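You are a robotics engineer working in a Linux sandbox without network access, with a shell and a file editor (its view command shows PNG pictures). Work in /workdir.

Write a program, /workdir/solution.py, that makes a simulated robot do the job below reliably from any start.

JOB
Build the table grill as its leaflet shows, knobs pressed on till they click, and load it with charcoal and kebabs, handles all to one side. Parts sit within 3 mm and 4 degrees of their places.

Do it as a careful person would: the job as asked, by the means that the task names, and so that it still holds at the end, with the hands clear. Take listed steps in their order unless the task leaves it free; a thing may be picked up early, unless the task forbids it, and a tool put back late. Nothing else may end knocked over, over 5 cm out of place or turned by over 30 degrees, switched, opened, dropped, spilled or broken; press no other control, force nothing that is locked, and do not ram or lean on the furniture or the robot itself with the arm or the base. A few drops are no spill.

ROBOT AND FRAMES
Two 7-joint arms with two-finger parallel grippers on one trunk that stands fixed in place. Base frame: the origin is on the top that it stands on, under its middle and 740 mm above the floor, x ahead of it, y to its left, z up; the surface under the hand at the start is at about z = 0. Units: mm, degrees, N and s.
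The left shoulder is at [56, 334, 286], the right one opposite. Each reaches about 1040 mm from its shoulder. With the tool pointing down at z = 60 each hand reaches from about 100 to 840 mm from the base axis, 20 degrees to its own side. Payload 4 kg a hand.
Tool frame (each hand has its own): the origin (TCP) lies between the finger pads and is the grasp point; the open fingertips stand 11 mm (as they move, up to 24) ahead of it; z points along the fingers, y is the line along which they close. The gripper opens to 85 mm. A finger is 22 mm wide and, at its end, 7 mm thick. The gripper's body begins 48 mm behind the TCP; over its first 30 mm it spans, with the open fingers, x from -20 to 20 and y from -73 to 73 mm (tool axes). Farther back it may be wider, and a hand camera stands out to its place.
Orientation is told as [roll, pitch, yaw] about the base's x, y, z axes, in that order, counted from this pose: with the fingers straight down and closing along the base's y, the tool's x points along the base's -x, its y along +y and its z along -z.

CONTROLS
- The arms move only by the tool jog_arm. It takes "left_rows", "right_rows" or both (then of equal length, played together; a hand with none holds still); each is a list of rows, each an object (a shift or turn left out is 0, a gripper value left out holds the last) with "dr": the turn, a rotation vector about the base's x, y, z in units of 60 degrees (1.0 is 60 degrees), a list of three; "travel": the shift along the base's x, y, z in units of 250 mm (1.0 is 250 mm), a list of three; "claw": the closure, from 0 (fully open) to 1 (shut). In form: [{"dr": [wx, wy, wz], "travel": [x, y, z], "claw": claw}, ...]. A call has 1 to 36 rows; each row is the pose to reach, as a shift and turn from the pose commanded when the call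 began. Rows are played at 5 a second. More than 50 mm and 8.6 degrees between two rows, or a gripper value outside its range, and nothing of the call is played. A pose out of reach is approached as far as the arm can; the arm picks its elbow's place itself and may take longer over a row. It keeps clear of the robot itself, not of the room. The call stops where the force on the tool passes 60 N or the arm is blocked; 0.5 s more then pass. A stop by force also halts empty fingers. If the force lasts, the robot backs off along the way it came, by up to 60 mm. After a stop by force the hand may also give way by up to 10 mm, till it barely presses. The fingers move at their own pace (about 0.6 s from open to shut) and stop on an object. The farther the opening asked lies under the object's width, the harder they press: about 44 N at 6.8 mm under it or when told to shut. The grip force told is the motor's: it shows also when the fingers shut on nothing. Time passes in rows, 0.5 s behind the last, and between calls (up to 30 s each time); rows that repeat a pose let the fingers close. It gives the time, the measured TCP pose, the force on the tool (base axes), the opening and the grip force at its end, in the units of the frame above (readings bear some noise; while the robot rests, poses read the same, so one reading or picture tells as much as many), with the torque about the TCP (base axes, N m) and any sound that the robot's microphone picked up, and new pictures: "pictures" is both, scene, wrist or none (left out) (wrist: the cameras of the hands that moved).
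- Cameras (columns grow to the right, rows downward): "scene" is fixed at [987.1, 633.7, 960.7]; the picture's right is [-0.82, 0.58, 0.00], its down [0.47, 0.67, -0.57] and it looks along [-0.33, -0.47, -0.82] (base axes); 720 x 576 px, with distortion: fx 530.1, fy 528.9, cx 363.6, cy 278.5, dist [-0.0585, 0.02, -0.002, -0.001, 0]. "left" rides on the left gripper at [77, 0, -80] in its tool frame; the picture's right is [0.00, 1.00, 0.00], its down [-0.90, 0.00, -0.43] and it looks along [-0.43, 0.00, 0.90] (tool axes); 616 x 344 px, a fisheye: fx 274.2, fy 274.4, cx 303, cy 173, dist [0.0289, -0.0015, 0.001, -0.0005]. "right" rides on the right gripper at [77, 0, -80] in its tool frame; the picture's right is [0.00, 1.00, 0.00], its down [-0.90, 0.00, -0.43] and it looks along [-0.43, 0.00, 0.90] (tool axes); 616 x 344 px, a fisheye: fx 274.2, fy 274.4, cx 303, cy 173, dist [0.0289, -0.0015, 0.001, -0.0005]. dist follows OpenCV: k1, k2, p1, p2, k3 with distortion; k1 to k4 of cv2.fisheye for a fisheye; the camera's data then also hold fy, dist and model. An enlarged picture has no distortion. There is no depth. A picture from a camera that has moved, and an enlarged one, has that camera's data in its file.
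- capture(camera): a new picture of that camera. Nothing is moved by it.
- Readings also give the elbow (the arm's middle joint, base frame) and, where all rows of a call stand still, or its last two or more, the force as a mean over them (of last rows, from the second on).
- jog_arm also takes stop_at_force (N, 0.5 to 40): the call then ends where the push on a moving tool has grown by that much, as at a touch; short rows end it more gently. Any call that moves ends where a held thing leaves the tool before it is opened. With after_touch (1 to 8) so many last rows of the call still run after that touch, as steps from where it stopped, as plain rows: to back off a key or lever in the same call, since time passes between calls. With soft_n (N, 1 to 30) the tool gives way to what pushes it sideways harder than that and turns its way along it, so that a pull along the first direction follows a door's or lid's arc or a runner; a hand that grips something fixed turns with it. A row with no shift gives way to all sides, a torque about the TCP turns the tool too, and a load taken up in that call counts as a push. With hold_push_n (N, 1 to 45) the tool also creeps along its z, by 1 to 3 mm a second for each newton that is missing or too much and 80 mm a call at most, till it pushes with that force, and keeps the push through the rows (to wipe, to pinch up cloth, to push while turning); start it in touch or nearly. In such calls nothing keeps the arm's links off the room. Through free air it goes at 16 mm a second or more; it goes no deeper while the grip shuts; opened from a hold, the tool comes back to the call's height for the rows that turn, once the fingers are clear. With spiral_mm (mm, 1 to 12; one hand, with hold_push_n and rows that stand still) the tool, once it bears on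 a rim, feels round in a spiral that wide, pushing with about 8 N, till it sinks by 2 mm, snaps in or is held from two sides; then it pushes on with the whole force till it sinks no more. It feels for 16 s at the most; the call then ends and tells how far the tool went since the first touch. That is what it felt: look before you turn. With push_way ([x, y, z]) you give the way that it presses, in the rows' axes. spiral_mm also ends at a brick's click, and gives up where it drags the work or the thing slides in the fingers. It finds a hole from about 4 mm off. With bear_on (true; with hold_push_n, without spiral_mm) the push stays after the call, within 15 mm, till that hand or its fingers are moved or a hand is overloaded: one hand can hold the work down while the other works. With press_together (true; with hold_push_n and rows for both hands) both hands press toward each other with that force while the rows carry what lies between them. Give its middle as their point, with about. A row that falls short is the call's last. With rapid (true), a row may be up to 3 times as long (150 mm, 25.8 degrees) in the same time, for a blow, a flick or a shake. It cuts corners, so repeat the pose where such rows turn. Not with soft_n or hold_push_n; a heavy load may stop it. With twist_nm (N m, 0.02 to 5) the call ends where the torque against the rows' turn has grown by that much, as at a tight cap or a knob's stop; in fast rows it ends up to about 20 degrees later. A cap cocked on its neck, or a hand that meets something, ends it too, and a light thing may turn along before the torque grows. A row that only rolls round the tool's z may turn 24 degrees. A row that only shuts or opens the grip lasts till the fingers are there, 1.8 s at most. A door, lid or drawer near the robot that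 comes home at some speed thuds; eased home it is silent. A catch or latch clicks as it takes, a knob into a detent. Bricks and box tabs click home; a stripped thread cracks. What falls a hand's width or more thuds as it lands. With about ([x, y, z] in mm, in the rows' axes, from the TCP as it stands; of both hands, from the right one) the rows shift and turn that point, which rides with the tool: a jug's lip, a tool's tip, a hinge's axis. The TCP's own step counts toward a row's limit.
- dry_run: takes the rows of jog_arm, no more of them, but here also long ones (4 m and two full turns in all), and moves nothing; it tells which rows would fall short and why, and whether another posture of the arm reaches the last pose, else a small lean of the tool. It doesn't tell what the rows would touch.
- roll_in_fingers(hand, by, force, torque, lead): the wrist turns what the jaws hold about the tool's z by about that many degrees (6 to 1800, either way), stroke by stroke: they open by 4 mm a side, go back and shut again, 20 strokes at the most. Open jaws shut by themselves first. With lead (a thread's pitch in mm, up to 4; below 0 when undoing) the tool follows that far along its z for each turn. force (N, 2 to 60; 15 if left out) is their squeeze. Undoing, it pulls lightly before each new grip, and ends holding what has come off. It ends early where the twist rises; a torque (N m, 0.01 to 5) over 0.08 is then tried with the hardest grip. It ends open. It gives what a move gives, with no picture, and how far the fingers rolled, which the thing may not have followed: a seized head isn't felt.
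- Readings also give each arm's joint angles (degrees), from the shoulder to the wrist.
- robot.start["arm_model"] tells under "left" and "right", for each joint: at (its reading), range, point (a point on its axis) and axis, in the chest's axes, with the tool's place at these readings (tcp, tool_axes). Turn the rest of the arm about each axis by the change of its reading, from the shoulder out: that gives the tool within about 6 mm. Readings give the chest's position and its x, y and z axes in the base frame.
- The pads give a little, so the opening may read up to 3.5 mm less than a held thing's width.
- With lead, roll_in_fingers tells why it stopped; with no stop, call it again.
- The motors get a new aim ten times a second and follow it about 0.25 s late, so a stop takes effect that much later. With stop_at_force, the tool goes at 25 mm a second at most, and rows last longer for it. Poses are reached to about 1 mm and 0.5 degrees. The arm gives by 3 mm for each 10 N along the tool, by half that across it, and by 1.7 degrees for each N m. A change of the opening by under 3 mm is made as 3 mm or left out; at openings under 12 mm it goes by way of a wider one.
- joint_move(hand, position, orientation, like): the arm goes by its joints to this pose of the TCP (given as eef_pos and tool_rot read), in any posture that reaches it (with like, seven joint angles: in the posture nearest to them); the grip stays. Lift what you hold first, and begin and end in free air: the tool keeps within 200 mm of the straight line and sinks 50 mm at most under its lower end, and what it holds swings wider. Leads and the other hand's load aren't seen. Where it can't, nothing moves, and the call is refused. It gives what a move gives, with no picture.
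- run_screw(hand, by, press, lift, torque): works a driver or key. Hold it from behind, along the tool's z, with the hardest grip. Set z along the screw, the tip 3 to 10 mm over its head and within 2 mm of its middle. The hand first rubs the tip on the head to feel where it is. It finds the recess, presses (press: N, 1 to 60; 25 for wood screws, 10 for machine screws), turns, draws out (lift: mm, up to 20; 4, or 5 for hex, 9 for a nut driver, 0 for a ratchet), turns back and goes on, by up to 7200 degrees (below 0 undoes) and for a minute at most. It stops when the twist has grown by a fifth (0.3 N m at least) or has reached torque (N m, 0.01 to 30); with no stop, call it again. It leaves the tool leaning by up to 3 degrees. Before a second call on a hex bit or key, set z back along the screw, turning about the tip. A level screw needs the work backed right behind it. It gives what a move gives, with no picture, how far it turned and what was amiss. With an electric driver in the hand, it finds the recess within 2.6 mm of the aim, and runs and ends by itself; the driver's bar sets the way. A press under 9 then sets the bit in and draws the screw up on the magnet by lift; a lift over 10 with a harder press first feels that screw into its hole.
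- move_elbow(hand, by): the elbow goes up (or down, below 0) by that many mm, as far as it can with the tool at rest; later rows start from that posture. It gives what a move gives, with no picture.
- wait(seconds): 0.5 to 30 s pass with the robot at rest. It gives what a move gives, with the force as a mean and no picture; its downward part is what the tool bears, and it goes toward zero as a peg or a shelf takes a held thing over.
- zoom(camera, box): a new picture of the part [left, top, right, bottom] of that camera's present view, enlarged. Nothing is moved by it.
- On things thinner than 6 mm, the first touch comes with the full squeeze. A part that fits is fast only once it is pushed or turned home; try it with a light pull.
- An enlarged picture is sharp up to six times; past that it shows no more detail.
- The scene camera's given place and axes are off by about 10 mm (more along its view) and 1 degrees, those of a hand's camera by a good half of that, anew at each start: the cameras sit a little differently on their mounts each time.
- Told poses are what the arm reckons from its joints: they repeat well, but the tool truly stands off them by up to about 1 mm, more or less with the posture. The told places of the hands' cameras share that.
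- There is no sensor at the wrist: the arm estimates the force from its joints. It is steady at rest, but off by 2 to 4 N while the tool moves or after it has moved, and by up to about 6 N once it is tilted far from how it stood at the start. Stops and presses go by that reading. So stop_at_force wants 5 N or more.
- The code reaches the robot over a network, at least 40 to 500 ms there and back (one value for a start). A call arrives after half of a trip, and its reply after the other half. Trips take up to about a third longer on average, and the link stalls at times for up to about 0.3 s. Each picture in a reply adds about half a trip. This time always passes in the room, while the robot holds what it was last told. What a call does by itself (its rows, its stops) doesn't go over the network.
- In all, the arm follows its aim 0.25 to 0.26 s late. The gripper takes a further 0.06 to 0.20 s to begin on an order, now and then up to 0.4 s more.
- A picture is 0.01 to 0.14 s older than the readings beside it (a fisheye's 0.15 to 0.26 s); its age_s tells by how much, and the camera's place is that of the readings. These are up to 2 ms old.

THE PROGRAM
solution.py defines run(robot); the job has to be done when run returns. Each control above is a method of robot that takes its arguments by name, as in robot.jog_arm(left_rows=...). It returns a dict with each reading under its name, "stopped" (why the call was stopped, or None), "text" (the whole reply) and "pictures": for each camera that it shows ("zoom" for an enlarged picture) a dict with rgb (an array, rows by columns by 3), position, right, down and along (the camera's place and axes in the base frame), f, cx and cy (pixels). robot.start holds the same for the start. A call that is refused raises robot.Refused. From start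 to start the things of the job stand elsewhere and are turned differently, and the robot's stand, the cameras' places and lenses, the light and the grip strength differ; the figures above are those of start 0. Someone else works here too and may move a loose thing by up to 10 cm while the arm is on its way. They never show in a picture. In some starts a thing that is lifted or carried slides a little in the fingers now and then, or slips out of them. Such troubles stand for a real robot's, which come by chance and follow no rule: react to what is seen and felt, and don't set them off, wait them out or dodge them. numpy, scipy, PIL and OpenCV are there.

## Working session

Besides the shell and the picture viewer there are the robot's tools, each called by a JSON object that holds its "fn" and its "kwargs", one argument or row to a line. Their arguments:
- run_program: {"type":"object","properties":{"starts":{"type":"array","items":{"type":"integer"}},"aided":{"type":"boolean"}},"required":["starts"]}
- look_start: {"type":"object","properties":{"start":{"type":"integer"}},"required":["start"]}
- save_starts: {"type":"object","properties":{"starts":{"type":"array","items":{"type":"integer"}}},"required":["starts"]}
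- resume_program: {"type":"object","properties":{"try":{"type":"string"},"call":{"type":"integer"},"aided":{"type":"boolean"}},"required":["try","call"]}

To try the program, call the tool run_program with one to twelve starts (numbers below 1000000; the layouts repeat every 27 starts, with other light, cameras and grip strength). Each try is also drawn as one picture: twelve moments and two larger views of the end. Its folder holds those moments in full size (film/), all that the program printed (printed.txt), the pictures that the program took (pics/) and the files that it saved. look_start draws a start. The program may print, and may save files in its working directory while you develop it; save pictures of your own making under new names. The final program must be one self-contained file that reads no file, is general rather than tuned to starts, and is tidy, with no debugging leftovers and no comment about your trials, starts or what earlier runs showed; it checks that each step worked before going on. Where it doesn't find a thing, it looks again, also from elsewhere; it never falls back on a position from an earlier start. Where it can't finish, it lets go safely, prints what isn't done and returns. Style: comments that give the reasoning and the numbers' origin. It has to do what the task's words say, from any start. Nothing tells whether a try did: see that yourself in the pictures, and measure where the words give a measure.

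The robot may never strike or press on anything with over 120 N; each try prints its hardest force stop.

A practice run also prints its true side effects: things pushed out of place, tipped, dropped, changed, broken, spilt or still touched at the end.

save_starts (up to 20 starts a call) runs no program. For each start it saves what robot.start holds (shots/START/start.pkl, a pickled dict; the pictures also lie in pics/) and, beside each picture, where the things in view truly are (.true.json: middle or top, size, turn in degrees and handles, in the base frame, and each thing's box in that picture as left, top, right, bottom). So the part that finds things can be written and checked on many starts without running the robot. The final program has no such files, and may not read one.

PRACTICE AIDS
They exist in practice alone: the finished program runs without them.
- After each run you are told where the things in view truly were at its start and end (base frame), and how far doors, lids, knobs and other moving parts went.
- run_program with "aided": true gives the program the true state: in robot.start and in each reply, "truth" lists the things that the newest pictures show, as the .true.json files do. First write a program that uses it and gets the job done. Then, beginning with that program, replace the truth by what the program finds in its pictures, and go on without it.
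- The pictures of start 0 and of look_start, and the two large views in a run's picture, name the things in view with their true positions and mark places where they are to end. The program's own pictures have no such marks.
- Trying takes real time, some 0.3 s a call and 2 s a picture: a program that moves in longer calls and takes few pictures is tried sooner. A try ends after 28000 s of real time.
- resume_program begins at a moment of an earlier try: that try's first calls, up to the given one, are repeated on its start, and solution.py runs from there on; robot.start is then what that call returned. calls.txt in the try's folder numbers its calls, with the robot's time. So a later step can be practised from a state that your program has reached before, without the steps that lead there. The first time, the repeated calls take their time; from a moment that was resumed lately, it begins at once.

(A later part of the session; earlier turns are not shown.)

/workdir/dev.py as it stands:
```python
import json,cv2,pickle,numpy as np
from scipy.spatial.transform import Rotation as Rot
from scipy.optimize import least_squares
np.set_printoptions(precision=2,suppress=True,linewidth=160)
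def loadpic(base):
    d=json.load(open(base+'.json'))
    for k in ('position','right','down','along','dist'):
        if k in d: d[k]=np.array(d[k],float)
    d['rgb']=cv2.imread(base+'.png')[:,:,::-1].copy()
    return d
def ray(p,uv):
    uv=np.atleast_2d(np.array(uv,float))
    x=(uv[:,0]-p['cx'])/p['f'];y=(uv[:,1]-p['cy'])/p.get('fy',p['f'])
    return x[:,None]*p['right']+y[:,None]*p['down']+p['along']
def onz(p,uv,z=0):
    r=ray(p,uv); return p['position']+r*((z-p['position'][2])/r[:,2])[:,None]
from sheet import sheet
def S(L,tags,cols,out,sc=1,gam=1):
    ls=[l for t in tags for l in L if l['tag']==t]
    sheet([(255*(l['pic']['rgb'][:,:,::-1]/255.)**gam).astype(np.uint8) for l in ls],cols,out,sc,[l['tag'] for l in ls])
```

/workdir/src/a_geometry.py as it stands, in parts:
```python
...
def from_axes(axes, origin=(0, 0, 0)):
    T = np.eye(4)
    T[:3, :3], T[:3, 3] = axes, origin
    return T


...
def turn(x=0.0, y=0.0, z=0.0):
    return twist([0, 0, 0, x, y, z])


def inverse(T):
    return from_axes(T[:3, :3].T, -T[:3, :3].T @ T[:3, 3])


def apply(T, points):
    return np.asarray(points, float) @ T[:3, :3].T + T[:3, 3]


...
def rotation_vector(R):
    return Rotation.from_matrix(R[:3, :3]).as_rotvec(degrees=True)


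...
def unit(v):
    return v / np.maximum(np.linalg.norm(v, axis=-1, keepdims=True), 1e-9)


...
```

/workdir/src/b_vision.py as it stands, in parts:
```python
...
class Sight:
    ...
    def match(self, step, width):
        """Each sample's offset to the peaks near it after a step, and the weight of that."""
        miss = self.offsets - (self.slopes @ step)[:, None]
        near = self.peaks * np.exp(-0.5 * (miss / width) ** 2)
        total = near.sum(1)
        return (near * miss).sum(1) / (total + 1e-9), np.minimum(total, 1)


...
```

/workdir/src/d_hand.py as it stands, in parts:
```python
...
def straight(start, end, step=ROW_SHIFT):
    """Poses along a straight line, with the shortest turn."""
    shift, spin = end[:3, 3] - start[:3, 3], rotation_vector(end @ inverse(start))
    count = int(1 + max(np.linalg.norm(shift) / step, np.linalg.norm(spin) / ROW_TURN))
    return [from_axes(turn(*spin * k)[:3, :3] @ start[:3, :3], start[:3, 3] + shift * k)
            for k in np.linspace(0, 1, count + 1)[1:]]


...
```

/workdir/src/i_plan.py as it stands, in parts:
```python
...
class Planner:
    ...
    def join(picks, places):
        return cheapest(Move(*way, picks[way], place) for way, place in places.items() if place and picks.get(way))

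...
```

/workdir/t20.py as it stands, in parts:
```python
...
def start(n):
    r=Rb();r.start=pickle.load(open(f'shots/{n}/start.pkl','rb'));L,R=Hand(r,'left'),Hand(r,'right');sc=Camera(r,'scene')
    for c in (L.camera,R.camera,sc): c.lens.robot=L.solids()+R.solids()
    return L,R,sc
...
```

```bash
cd /workdir && tail -n +13 runs/011_start0/dev.log | cut -c1-190; ls runs/011_start0/fits | tr '\n' ' '
```

```text
 50 PICK pan right [761.3 -265.5 0.0 | 87.9 0.0] lean 0 w 1.6 cpu 25
 53    play r [9.0]   err [-0.4 -0.5 -0.2] F [1.5 0.3 0.1] M [-0.2 2.0 0.4] gap 22.2
 54    play r {}   err [-0.3 -0.5 0.1] F [1.5 0.1 0.2] M [-0.1 1.4 -0.4] gap 2.7
 54    picked; moved [-4.5 -0.3 0.0 0.0 0.0 -0.3] 0.99/118
 54    to [0.0 0.0 17.5 | 0.0 0.0]
 57    measure in hand [0.6 -0.9 1.1 0.2 -0.2 -0.0] F [1.8 0.9 -2.6] frame [0.6 -1.3 -0.9 0.1] 0.91/104 0.77/213 0.90/121 0.89/576 
 59    play r [9.0]   err [0.4 0.5 3.2] F [0.7 -0.2 2.9] M [-1.1 3.1 1.5] gap 2.7
 60    play r {}   err [0.4 0.7 3.2] F [1.3 -0.3 -0.9] M [-0.3 0.9 -0.7] gap 14.0
 63    measure SEATED [0.4 -0.8 0.6 0.0 0.1 -0.1] frame [-0.1 0.2 0.1 -0.0] 1.00/118 0.78/240 1.00/136 0.91/716 
 63 PICK grate left [461.3 413.3 0.0 | 77.9 0.0] lean 0 w 3 cpu 27
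 64    elbow right [9.9 -377.9 701.0] [6.0 -40.6 -1.7]
 64    drive missed [0.9 0.7 -2.1]
 65    elbow left [266.9 295.0 651.0] [25.7 -82.7 -11.5]
 67    play l [9.0]   err [-0.8 -0.5 -0.1] F [-0.7 0.7 0.5] M [-1.4 -1.3 1.9] gap 21.4
 68    play l {}   err [0.0 -0.8 0.2] F [0.1 0.1 -0.6] M [-2.8 1.0 -0.9] gap 2.7
 68    picked; moved [2.3 1.8 0.0 0.0 0.0 -0.1] 1.00/171
 68    to [0.0 0.0 31.5 | 0.0 0.0]
 69    elbow left [207.9 139.0 629.9] [-40.0 -86.0 -17.3]
 71    measure in hand [1.9 -1.1 -0.2 -0.5 0.1 0.1] F [0.1 0.3 -4.6] frame [-1.4 0.4 1.4 -0.1] 0.98/91 0.81/210 0.92/121 0.91/560 
 73    play l [9.0]   err [0.4 -0.6 1.9] F [-0.9 1.2 -2.2] M [-3.9 0.7 -1.7] gap 2.7
 74    play l {}   err [1.0 -0.3 1.1] F [-1.6 0.6 2.0] M [-0.7 -3.1 0.6] gap 14.8
 77    measure SEATED [-1.0 -0.1 0.7 0.0 0.1 0.2] frame [0.9 0.8 -0.5 0.0] 0.80/172 0.85/237 0.53/136 0.92/688 
 77 PICK long wall left [507.2 -192.0 10.0 | 105.2 0.0] lean 12 w 3 cpu 28
 80    play l [9.0]   err [0.0 0.3 -0.6] F [-1.0 0.5 1.7] M [1.0 -2.6 1.6] gap 21.8
 81    play l {}   err [0.1 0.2 0.4] F [-1.2 0.7 3.3] M [0.9 -1.8 0.5] gap 2.7
 81    picked; moved [-1.0 0.8 0.0 0.0 0.0 0.1] 0.97/178
 81    to [0.0 -65.0 17.5 | 0.0 0.0]
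 82    elbow left [279.2 178.1 611.9] [-16.7 -79.6 -14.7]
 84    measure in hand [0.7 -0.2 -0.2 -0.2 -0.1 0.1] F [-1.7 -0.3 -1.9] frame [-0.1 -0.3 0.2 -0.1] 1.00/147 0.97/409 0.98/213 0.90/582 
 86    play l [9.0]   err [0.1 -0.6 2.9] F [-1.5 0.0 3.3] M [-0.7 -2.7 2.0] gap 2.7
 87    play l {}   err [0.0 -0.4 2.7] F [-1.3 0.4 0.2] M [-1.3 -2.9 1.2] gap 14.8
 90    measure SEATED [-0.7 0.6 1.0 0.2 0.0 -0.2] frame [0.3 -0.2 -0.7 0.0] 0.99/207 0.84/432 0.98/181 0.89/494 
 90 PICK long wall left [547.4 -180.5 10.0 | 105.6 0.0] lean 12 w 3 cpu 29
 93    play l [9.0]   err [-0.1 0.2 -0.9] F [-1.6 -0.7 0.3] M [3.5 -3.2 1.4] gap 21.8
 94    play l {}   err [-0.3 -0.1 0.5] F [-2.4 -0.8 0.9] M [2.9 -2.8 1.3] gap 2.7
 94    picked; moved [-1.1 0.7 0.0 0.0 0.0 -0.3] 0.98/178
 94    to [0.0 65.0 17.5 | 0.0 0.0]
 95    elbow left [177.1 199.9 669.0] [-23.1 -70.5 -8.9]
 97    measure in hand [0.8 -0.3 0.3 -0.3 -0.1 0.1] F [-1.8 -0.2 -2.3] frame [-0.9 0.1 0.8 0.0] 1.00/148 0.96/322 0.99/215 0.89/605 
 99    play l [9.0]   err [0.3 -0.3 2.2] F [-1.0 1.2 3.5] M [-2.4 0.5 0.2] gap 2.7
100    play l {}   err [0.1 -0.0 2.1] F [-1.2 1.1 1.0] M [-0.5 -0.3 -1.0] gap 14.8
103    measure SEATED [-0.0 0.2 1.1 0.5 0.0 0.0] frame [0.2 -0.5 -0.4 -0.0] 1.00/233 0.78/401 0.97/110 0.90/509 
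103 PICK short wall left [586.7 -170.0 10.0 | 105.4 0.0] lean 18 w 3 cpu 31
106    play l [9.0]   err [-0.2 -0.0 0.1] F [-1.5 -0.8 0.7] M [2.9 -2.5 1.7] gap 21.8
107    play l {}   err [-0.2 0.1 0.1] F [-2.3 -0.9 0.9] M [1.1 -4.0 1.2] gap 2.7
107    picked; moved [-0.9 0.0 0.0 0.0 0.0 -0.2] 1.00/82
107    to [125.0 0.0 17.5 | 90.0 0.0]
108    elbow left [141.1 156.9 661.2] [-24.1 -139.3 -30.5]
110    measure in hand [0.5 -0.1 -1.0 -0.1 0.3 -0.1] F [-0.9 0.5 0.3] frame [0.6 0.8 -0.1 -0.0] 0.99/70 0.79/127 0.97/106 0.90/522 
112    play l [9.0] stop=stopped in row 4 (left hand): the force on the tool changed by as much  err [1.1 -0.3 3.3] F [-1.0 1.1 1.3] M [-0.7 0.0 -1.0] gap 2.7
113    play l {}   err [0.0 0.0 0.0] F [-0.8 0.8 0.9] M [-0.7 -0.1 -1.0] gap 14.8
116    measure SEATED [-0.8 -0.0 1.5 0.1 0.0 0.1] frame [-0.0 -0.1 -0.2 0.0] 1.00/112 0.81/180 1.00/67 0.91/445 
116 PICK short wall right [627.1 -158.5 10.0 | 105.3 0.0] lean 0 w 3 cpu 32
117    elbow left [31.0 582.0 621.9] [2.2 266.6 -83.2]
119    elbow right [322.9 -144.0 556.2] [-22.3 100.7 -26.9]
121    play r [9.0]   err [-0.1 0.2 -1.8] F [2.2 -0.8 -1.3] M [0.3 4.0 0.3] gap 21.8
122    play r {}   err [-0.0 0.2 -1.7] F [2.0 -0.9 -1.4] M [0.6 4.1 0.5] gap 2.7
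122    picked; moved [-0.4 -1.9 0.0 0.0 0.0 0.1] 0.97/88
122    to [-125.0 0.0 17.5 | 90.0 0.0]
125    measure in hand [0.3 -0.1 -2.1 -0.2 0.1 -0.2] F [2.0 0.4 -2.5] frame [1.1 -1.4 -0.1 0.1] 1.00/105 0.84/206 0.98/111 0.88/413 
127    play r [9.0]   err [0.8 0.6 3.1] F [1.5 -1.6 4.5] M [-1.2 7.4 -0.1] gap 2.7
128    play r {}   err [0.7 0.6 3.1] F [1.9 -0.9 -1.2] M [-0.4 4.2 -0.7] gap 14.8
131    measure SEATED [-0.9 0.1 1.0 0.3 0.3 -0.1] frame [0.2 1.2 -0.3 -0.0] 1.00/82 0.86/222 0.95/43 0.89/397 
131 PICK knob left [698.0 148.1 0.0 | 120.0 0.0] lean 6 w 25 cpu 39
132    elbow right [6.0 -372.1 701.0] [4.8 -35.0 -1.3]
133    elbow left [380.2 120.0 460.9] [-20.7 -126.4 -56.9]
135    play l [9.0]   err [-0.1 0.4 -0.3] F [-2.0 1.1 0.8] M [-0.8 -4.8 1.5] gap 42.1
136    play l {}   err [-0.0 0.3 0.1] F [-2.3 0.9 1.0] M [-0.2 -5.1 1.2] gap 25.0
136    picked; moved [0.1 0.3 0.0 0.0 0.0 0.0] 0.90/40
136    to [125.0 -65.0 109.0 | 60.0 0.0]
137    elbow left [287.0 99.0 553.9] [-2.9 -191.0 -82.0]
140    measure in hand [0.2 0.3 0.1 -0.3 0.6 -0.0] F [0.2 -0.1 -0.2] frame [-0.9 1.1 0.6 -0.1] 1.00/40 0.93/89 1.00/13 0.89/409 
142    play l [9.0] stop=stopped in row 2 (left hand): the force on the tool changed by as much  err [0.2 -0.6 3.0] F [-1.1 0.4 1.5] M [-0.3 -2.0 0.9] gap 25.0
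143    play l [38, [0, 0, -1]]   err [1.6 -0.5 -3.8] F [-10.5 1.1 38.6] M [-3.6 4.6 0.4] gap 23.8
144    play l [45, [0, 0, -1]]   err [1.7 -0.5 -3.9] F [-12.9 1.9 45.7] M [-4.0 5.4 0.0] gap 23.8
144 TROUBLE in seat a knob doesn't click
0054_pick.jpg 0057_held.jpg 0063_seated.jpg 0068_pick.jpg 0071_held.jpg 0077_seated.jpg 0081_pick.jpg 0084_held.jpg 0090_seated.jpg 0094_pick.jpg 0097_held.jpg 0103_seated.jpg 0107_pick.jpg 0110_held.jpg 0116_seated.jpg 0122_pick.jpg 0125_held.jpg 0131_seated.jpg 0136_pick.jpg 0140_held.jpg 0144_trouble.jpg 
```

```bash
cd /workdir && cat > tr.py <<'E'
import sys,pickle,re
def rec(f):
    out=[]
    with open(f,'rb') as h:
        while True:
            try: out.append(pickle.load(h))
            except Exception: return out
if __name__=='__main__':
    R=rec(f'runs/{sys.argv[1]}/trace.pkl')
    for n in map(int,sys.argv[2:]):
        name,kw,r=R[n];side='left' if 'left_rows' in kw else 'right'
        print(n,name,{k:(len(v) if 'rows' in k else v) for k,v in kw.items()})
        print('  ',' / '.join(l for l in r['text'].split('\n') if not re.match(r'chest|truth|(left|right)_(joint|elbow)|'+('right' if side=='left' else 'left')+'_',l))[:900])
E
python tr.py 011_start0 136 142 143 144; grep -n -i -B1 -A6 "knob\|snap" runs/007_start0/printed.txt | cut -c1-220 | head -40; cp runs/011_start0/fits/0140_held.jpg view/a.jpg
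```

```text
136 jog_arm {'left_rows': 2}
   t: 309.2 / left_eef_pos: [697.4, 150.4, 27.1] / left_tool_rot: [0.0, 6.0, 119.9] / left_force: [-2.3, 0.9, 1.0] / left_mean force: [-2.09, 0.91, 0.74] / left_ft_torque: [-0.02, -0.51, 0.12] / left_finger_gap: 25.0 / left_grasp_force: 43.8 / left joints allow a turn about the tool's z of: [150.0, -250.0] / hardest press of base, trunk or arm so far: 51 N
142 jog_arm {'left_rows': 2, 'stop_at_force': 9.0}
   t: 317.8 / left_eef_pos: [577.7, 229.2, 136.8] / left_tool_rot: [-0.4, 5.3, 154.1] / left_force: [-1.1, 0.4, 1.5] / left_ft_torque: [-0.03, -0.2, 0.09] / left_finger_gap: 25.0 / left_grasp_force: 43.6 / left joints allow a turn about the tool's z of: [210.0, -240.0] / hardest press of base, trunk or arm so far: 51 N / stopped in row 2 (left hand): the force on the tool changed by as much as was asked; the commanded pose now lies on the row's line, as far along as the tool got
143 jog_arm {'left_rows': 8, 'hold_push_n': 38, 'push_way': [0, 0, -1]}
   t: 320.0 / left_eef_pos: [579.3, 228.7, 133.0] / left_tool_rot: [0.2, 6.0, 154.0] / left_force: [-10.5, 1.1, 38.6] / left_mean force: [-8.2, 1.0, 28.51] / left_ft_torque: [-0.36, 0.46, 0.04] / left_finger_gap: 23.8 / left_grasp_force: 43.3 / left joints allow a turn about the tool's z of: [210.0, -240.0] / hardest press of base, trunk or arm so far: 51 N
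144 jog_arm {'left_rows': 8, 'hold_push_n': 45, 'push_way': [0, 0, -1]}
   t: 322.2 / left_eef_pos: [579.4, 228.7, 132.9] / left_tool_rot: [0.3, 6.1, 154.0] / left_force: [-12.9, 1.9, 45.7] / left_mean force: [-12.54, 1.61, 44.05] / left_ft_torque: [-0.4, 0.54, 0.0] / left_finger_gap: 23.8 / left_grasp_force: 43.8 / left joints allow a turn about the tool's z of: [210.0, -240.0] / hardest press of base, trunk or arm so far: 51 N
16--2 {} [579.8, 228.9, 136.8] [-6.0, 4.4, 27.9] 23.0 None [] []
17:0 {'hold_push_n': 30} [579.6, 229.1, 136.0] [-7.6, 5.6, 29.9] 23.0 None [('left_mean force', [-7.36, 5.31, 29.45]), ('right_mean force', [1.41, 0.75, -1.13]), ('heard', 'snap')] ['heard: snap']
18-0 {'hold_push_n': 45} [579.6, 228.7, 133.6] [-8.4, 6.5, 45.2] 23.0 None [('left_mean force', [-8.97, 6.46, 42.21]), ('right_mean force', [1.4, 0.74, -1.15])] []
19-25 {'stop_at_force': 8} [579.7, 228.7, 133.6] [2.8, 2.4, 1.9] 23.0 None [] []
20-t: 199.0
21-left_eef_pos: [579.7, 228.7, 133.6]
22-left_tool_rot: [-0.1, -0.2, 94.7]
23-left_force: [2.8, 2.4, 1.9]
```

View /workdir/view/a.jpg

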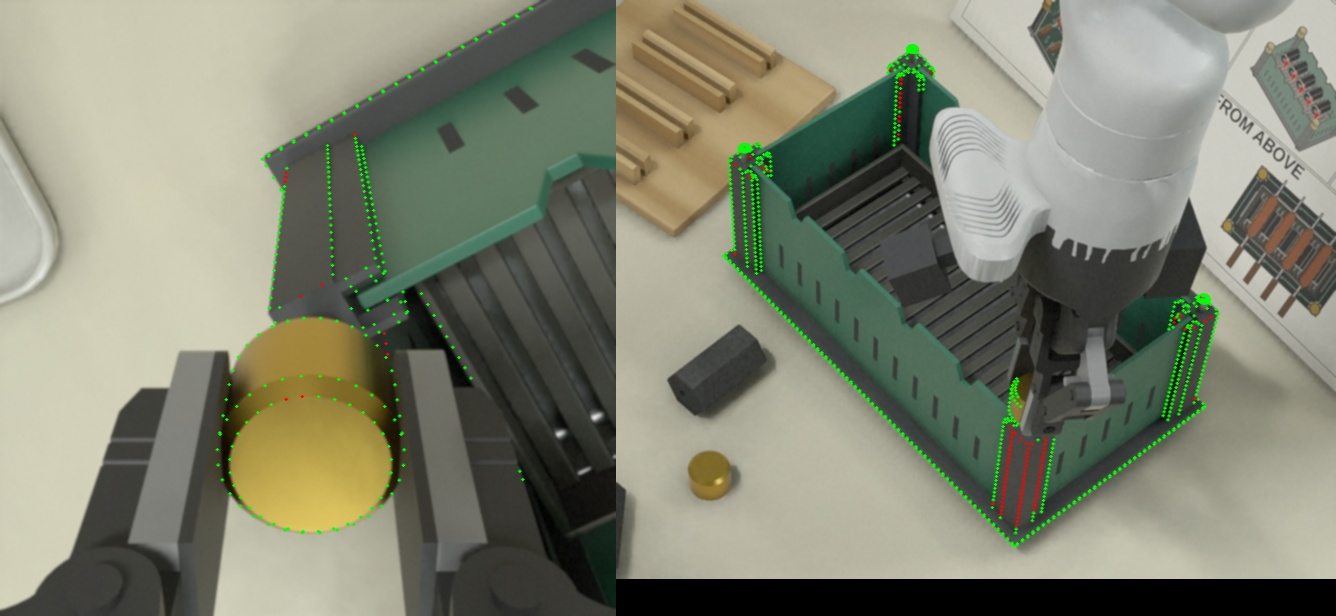

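```bash
cd /workdir && cat > press.py <<'E'
import sys,re
from tr import rec
for run in sys.argv[1:]:
    R=rec(f'runs/{run}/trace.pkl');last=None;ys=[]
    for n,(name,kw,r) in enumerate(R):
        m=re.search(r'hardest press.*',r.get('text',''))
        if 'right_elbow' in r: ys.append(r['right_elbow'][1])
        if m and m.group(0)!=last:
            last=m.group(0);print(run,n,name,list(kw),last)
            for k in (n-1,n):
                while 'left_elbow' not in R[k][2]: k-=1
                q=R[k][2]
                for s in ('left','right'): print('   ',k,s,q[s+'_eef_pos'],q[s+'_tool_rot'],q[s+'_elbow'],q[s+'_joint angles'])
    print(run,'right elbow min y',min(ys))
E
python press.py 011_start0 008_start3 008_start8 008_start13 006_start0 2>&1 | tail -20; python - <<'E'
import pickle
s=pickle.load(open('/workdir/shots/0/start.pkl','rb'));m=s['arm_model']['right']
for k in m: print(k,m[k])
E
```

```text
    75 left [479.2, 96.3, 126.8] [-0.7, 0.1, 94.4] [219.1, 123.0, 616.0] [54.0, 37.7, 39.2, 96.7, -27.8, 55.0, 80.9]
    75 right [309.7, -298.7, 358.2] [-0.5, -0.5, -89.9] [9.9, -377.9, 701.0] [38.8, -9.8, 25.7, 105.0, 4.6, 84.4, 76.2]
    78 left [506.8, -188.4, 162.9] [0.0, 12.0, 105.4] [230.0, 36.1, 533.9] [61.1, 53.3, 36.1, 56.5, -37.7, 69.5, 46.2]
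    78 right [309.7, -298.8, 358.2] [-0.5, -0.5, -89.9] [9.9, -377.9, 701.0] [38.8, -9.8, 25.7, 105.0, 4.6, 84.4, 76.2]
011_start0 82 jog_arm ['left_rows'] hardest press of base, trunk or arm so far: 51 N
    81 left [506.8, -189.5, 103.1] [0.0, 12.0, 105.4] [234.9, 22.0, 512.9] [61.5, 56.8, 35.2, 60.9, -40.4, 62.6, 49.2]
    81 right [309.7, -298.8, 358.3] [-0.5, -0.5, -89.9] [9.9, -377.9, 701.0] [38.8, -9.8, 25.7, 105.0, 4.6, 84.4, 76.2]
    82 left [588.3, 107.3, 224.3] [-0.3, 11.9, 94.4] [279.2, 178.1, 611.9] [36.1, 38.8, 36.1, 73.3, -34.7, 74.0, 88.6]
    82 right [309.7, -298.7, 358.3] [-0.5, -0.5, -89.9] [9.9, -377.9, 701.0] [38.8, -9.8, 25.7, 105.0, 4.6, 84.4, 76.2]
011_start0 right elbow min y -377.9
008_start3 right elbow min y -365.1
008_start8 right elbow min y -348.9
008_start13 right elbow min y -368.9
Traceback (most recent call last):
  File "/workdir/press.py", line 4, in <module>
    R=rec(f'runs/{run}/trace.pkl');last=None;ys=[]
  File "/workdir/tr.py", line 4, in rec
    with open(f,'rb') as h:
         ~~~~^^^^^^^^
FileNotFoundError: [Errno 2] No such file or directory: 'runs/006_start0/trace.pkl'
at [24.27, 12.1, -18.61, 81.66, 3.84, 86.85, 137.31]
range [[-175.0, 175.0], [-126.0, 126.0], [-175.0, 175.0], [2.0, 145.0], [-175.0, 175.0], [-117.0, 117.0], [-175.0, 175.0]]
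point [[60.0, -330.0, -128.3], [62.2, -334.9, 0.0], [105.0, -322.6, 205.7], [141.0, -299.8, 411.9], [289.6, -153.9, 400.9], [367.2, -82.1, 395.1], [367.1, -81.9, 227.6]]
axis [[0.0, 0.0, 1.0], [-0.411, 0.9116, 0.0], [-0.1911, -0.0862, -0.9778], [-0.6739, 0.7358, 0.0669], [-0.7338, -0.6771, 0.0548], [-0.6781, 0.7349, 0.0001], [-0.0001, -0.0002, 1.0]]
slides [False, False, False, False, False, False, False]
tcp [367.1, -81.9, 85.6]
tool_axes [[-1.0, -0.0001, -0.0001], [-0.0001, 1.0, 0.0002], [0.0001, 0.0002, -1.0]]
```

```bash
cd /workdir && python press.py 011_start0 | grep -v '^   '; python tr.py 011_start0 78 82 | cut -c1-900; ls runs/011_start0/pics | grep png | sed -n '28,50p' | tr '\n' ' '; ls runs/011_start0/film
```

```text
011_start0 64 jog_arm ['right_rows'] hardest press of base, trunk or arm so far: 43 N
011_start0 69 jog_arm ['left_rows'] hardest press of base, trunk or arm so far: 45 N
011_start0 78 jog_arm ['left_rows'] hardest press of base, trunk or arm so far: 46 N
011_start0 82 jog_arm ['left_rows'] hardest press of base, trunk or arm so far: 51 N
011_start0 right elbow min y -377.9
78 jog_arm {'left_rows': 12}
   t: 189.2 / left_eef_pos: [506.8, -188.4, 162.9] / left_tool_rot: [0.0, 12.0, 105.4] / left_force: [-1.7, 0.5, 1.1] / left_mean force: [-1.48, -0.03, 1.31] / left_ft_torque: [0.0, -0.26, -0.07] / left_finger_gap: 21.8 / left_grasp_force: 0.0 / left joints allow a turn about the tool's z of: [160.0, -230.0] / the right upper arm leant on something, up to 46 N / hardest press of base, trunk or arm so far: 46 N
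82 jog_arm {'left_rows': 16}
   t: 197.9 / left_eef_pos: [588.3, 107.3, 224.3] / left_tool_rot: [-0.3, 11.9, 94.4] / left_force: [-1.7, -0.3, -1.9] / left_ft_torque: [0.14, -0.31, 0.03] / left_finger_gap: 2.7 / left_grasp_force: 39.6 / left joints allow a turn about the tool's z of: [150.0, -280.0] / the right upper arm leant on something, up to 52 N / hardest press of base, trunk or arm so far: 51 N
150_zoom.png 155_zoom.png 156_zoom.png 160_zoom.png 166_zoom.png 167_zoom.png 00_0s.png
01_14s.png
02_38s.png
03_53s.png
04_79s.png
05_112s.png
06_162s.png
07_182s.png
08_217s.png
09_244s.png
10_299s.png
11_322s.png
```

View /workdir/runs/011_start0/film.png

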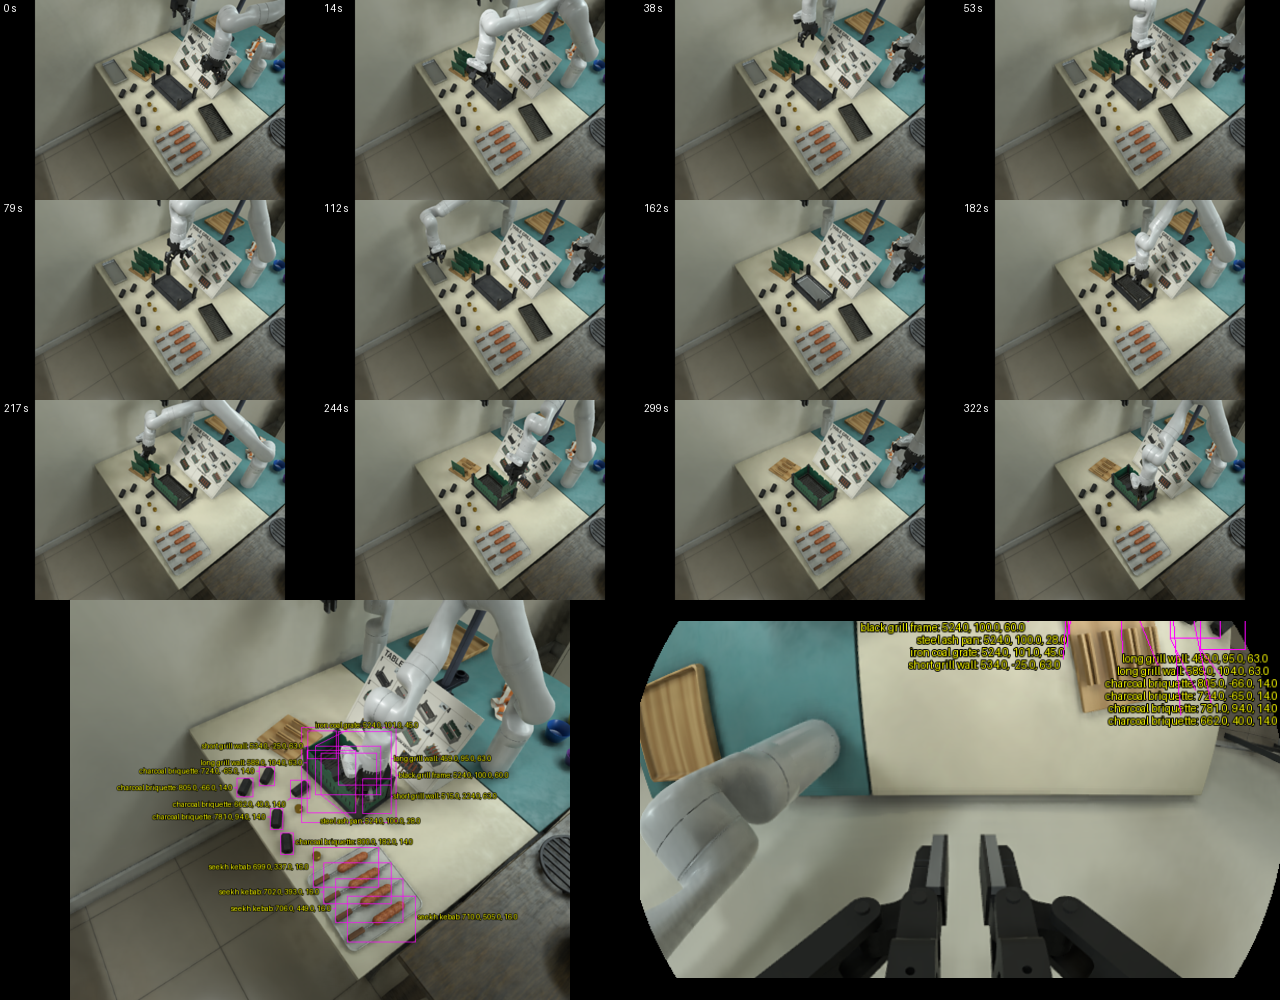

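```bash
cd /workdir && cat > t24.py <<'E'
from dv import *
from tr import rec
class Arm:
    def __init__(s,start,side):
        m=start['arm_model'][side];s.at=np.radians(m['at']);s.P=np.array(m['point'])+start['chest position'];s.A=unit(np.array(m['axis']))
        s.T=from_axes(np.array(m['tool_axes']),np.array(m['tcp'])+start['chest position']);s.rng=np.radians(m['range'])
    def fk(s,q):
        M=np.eye(4);P=[];A=[]
        for p,a,d in zip(s.P,s.A,q-s.at):
            P.append(apply(M,p));A.append(M[:3,:3]@a);R=cv2.Rodrigues(a*d)[0];M=M@from_axes(R,p-R@p)
        T=M@s.T;P,A=np.array(P),np.array(A)
        return T,np.r_[np.cross(A,T[:3,3]-P).T/1000,A.T],P
    def step(s,q,T,W=np.ones(7)):
        for _ in range(3):
            C,J,_=s.fk(q);e=np.r_[(T-C)[:3,3]/1000,np.radians(rotation_vector(T@inverse(C)))]
            q=q+W*(J.T@np.linalg.solve((J*W)@J.T+1e-5*np.eye(6),e))
        return q
def moves(run):
    R=rec(f'runs/{run}/trace.pkl');last=R[0][2];arms={s:Arm(last,s) for s in('left','right')}
    for n,(name,kw,r) in enumerate(R[1:],1):
        if 'left_elbow' not in r: continue
        for s in arms:
            if s+'_rows' in kw and not r['stopped']:
                yield n,s,arms[s],np.radians(last[s+'_joint angles']),kw[s+'_rows'],np.radians(r[s+'_joint angles']),r['t']-last['t']
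        last=r
def simulate(a,q,rows,**k):
    T0=a.fk(q)[0];prev=T0
    for row in rows:
        T=from_axes(turn(*np.array(row['dr'])*60)[:3,:3]@T0[:3,:3],T0[:3,3]+250*np.array(row['travel']))
        for X in straight(prev,T,24): q=a.step(q,X,**k)
        prev=T
    return q
if __name__=='__main__':
  for n,s,a,q0,rows,q1,dt in moves('011_start0'):
    if len(rows)>6:
        q=simulate(a,q0,rows)
        print(n,s[0],len(rows),np.degrees(q0).round(),'->',np.degrees(q1).round(),'res',np.degrees(q1-q).round()[:5],(a.fk(q1)[2][3]-a.fk(q)[2][3]).round())
E
python t24.py | sed 's/\. / /g;s/\.\]/]/g;s/  */ /g' | head -48
```

```text
1 r 16 [ 24 12 -19 82 4 87 137] -> [ 5 -8 -1 104 -0 84 84] res [-1 0 -0 -0 -0] [1 1 0]
2 l 15 [-41 30 -72 92 29 79 146] -> [-44 23 -49 91 18 74 93] res [ 0 -0 1 0 -0] [-0 -2 1]
4 l 14 [-44 23 -49 91 18 74 93] -> [-15 48 -27 42 20 88 31] res [ 0 0 -0 -0 1] [ 0 0 -0]
6 l 13 [-15 48 -27 42 20 88 31] -> [ 9 42 -14 54 10 76 -45] res [ 1 -0 2 -0 -1] [-0 -3 -0]
8 l 13 [ 9 42 -14 54 10 76 -45] -> [ 21 21 -4 86 1 73 -111] res [ 0 0 -0 -0 0] [ 0 -0 -0]
10 l 28 [ 21 21 -4 86 1 73 -111] -> [-13 -5 12 102 1 84 115] res [ 2 0 2 -0 0] [0 1 0]
11 r 11 [ 5 -8 -1 104 -0 84 84] -> [ 7 16 -4 92 1 71 109] res [-0 0 -1 0 0] [ 0 -1 0]
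13 r 14 [ 7 16 -4 92 1 71 109] -> [ 11 45 14 44 -10 86 44] res [ 0 -0 1 0 -0] [-2 2 1]
15 r 13 [ 11 45 14 44 -10 86 44] -> [ 31 47 24 44 -18 82 -32] res [-1 -0 -1 0 1] [ 1 -3 1]
17 r 13 [ 31 47 24 44 -18 82 -32] -> [ 58 30 39 77 -18 79 -95] res [ 1 0 1 -0 -0] [-1 2 -1]
19 r 9 [ 58 30 39 77 -18 79 -95] -> [ 54 50 36 38 -27 97 -114] res [-0 -0 -1 0 1] [ 1 -2 1]
22 r 16 [ 54 50 36 38 -27 97 -114] -> [ 50 49 22 38 -17 95 -33] res [ 0 0 1 0 -1] [-1 2 -0]
25 r 15 [ 50 49 22 38 -17 95 -33] -> [46 48 9 38 -7 94 43] res [ 0 -0 1 0 -0] [-2 1 1]
28 r 16 [46 48 9 38 -7 94 43] -> [ 41 49 -7 37 5 95 123] res [-0 0 -1 -1 1] [ 2 1 -2]
32 r 17 [ 41 49 -7 37 5 95 123] -> [ 21 -9 12 105 2 84 81] res [ 1 -0 1 0 -0] [-1 -1 -0]
33 l 17 [-13 -5 12 102 1 84 115] -> [ 16 31 -18 71 10 79 118] res [-2 0 -4 -0 2] [ 4 7 -1]
36 l 16 [ 16 31 -18 71 10 79 118] -> [27 30 2 72 -1 78 41] res [ 0 -0 1 1 -1] [-2 0 1]
39 l 15 [27 30 2 72 -1 78 41] -> [ 37 30 19 72 -10 79 -32] res [-1 -0 -1 -0 0] [1 4 1]
42 l 16 [ 37 30 19 72 -10 79 -32] -> [ 48 33 39 72 -21 81 -109] res [ 0 0 1 0 -1] [ 1 -2 -1]
46 l 30 [ 48 33 39 72 -21 81 -109] -> [ 24 -8 43 102 6 84 108] res [ 2 -0 1 -0 0] [-1 2 -0]
51 r 21 [ 21 -9 12 105 2 84 81] -> [ 11 59 15 51 -13 72 89] res [ 0 0 0 -0 -0] [ 1 1 -2]
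55 r 18 [ 11 63 15 54 -15 65 90] -> [ 53 46 15 66 -12 70 56] res [ 0 -0 0 0 -0] [-1 -0 0]
64 r 21 [ 52 49 13 69 -11 63 56] -> [ 39 -10 26 105 5 84 76] res [ 1 1 0 -0 0] [4 2 1]
65 l 13 [ 24 -8 43 102 6 84 108] -> [ 11 29 36 119 -27 39 144] res [-0 -0 -0 -0 1] [-0 0 0]
69 l 16 [ 5 37 28 122 -35 30 152] -> [ 54 35 40 93 -24 61 79] res [-1 -0 -1 0 1] [1 4 2]
78 l 12 [ 54 38 39 97 -28 55 81] -> [ 61 53 36 56 -38 70 46] res [-0 -0 -1 -0 1] [2 2 1]
82 l 16 [ 62 57 35 61 -40 63 49] -> [ 36 39 36 73 -35 74 89] res [ 0 -0 0 0 -0] [-1 -2 0]
91 l 13 [ 35 41 32 78 -36 66 92] -> [ 56 56 37 50 -39 73 48] res [ 0 -0 1 0 -1] [-1 -1 0]
95 l 16 [ 57 60 34 54 -40 66 50] -> [ 50 24 39 98 -30 62 86] res [ 0 0 1 0 -1] [ 0 -2 -1]
104 l 13 [ 48 27 35 104 -34 53 90] -> [ 52 56 35 51 -43 68 54] res [ 0 0 1 -1 -1] [ 1 -2 -3]
108 l 19 [ 52 59 32 57 -45 60 58] -> [ 68 26 70 110 -31 46 12] res [ 0 0 1 -0 -1] [ 1 -2 -1]
117 l 21 [ 61 30 61 115 -38 37 17] -> [ 81 -38 59 103 32 98 66] res [ 0 0 0 -0 0] [1 0 0]
119 r 30 [ 39 -10 26 105 5 84 76] -> [ 36 49 43 67 -33 75 -70] res [ 0 0 -0 -0 0] [-0 0 -0]
123 r 18 [ 36 53 41 71 -35 67 -68] -> [ 46 39 27 68 -18 76 -17] res [ 0 0 0 -0 -0] [-0 2 -1]
132 r 20 [ 45 42 25 73 -18 69 -16] -> [ 33 -10 21 105 4 84 78] res [-2 0 -2 0 -0] [-0 3 0]
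133 l 23 [ 54 -17 61 103 15 86 95] -> [ 34 65 57 58 -56 77 73] res [-0 -0 -1 -0 0] [1 2 1]
137 l 13 [ 34 68 53 61 -58 71 75] -> [ 47 50 70 90 -53 72 57] res [ 0 1 1 -0 -1] [ 2 -3 -4]
143 l 8 [ 31 38 33 91 -27 53 37] -> [ 29 38 32 92 -28 52 38] res [-1 0 -1 1 -1] [ 4 4 -1]
144 l 8 [ 29 38 32 92 -28 52 38] -> [ 29 38 32 92 -28 52 38] res [-0 -0 -0 0 -0] [-0 1 0]
```

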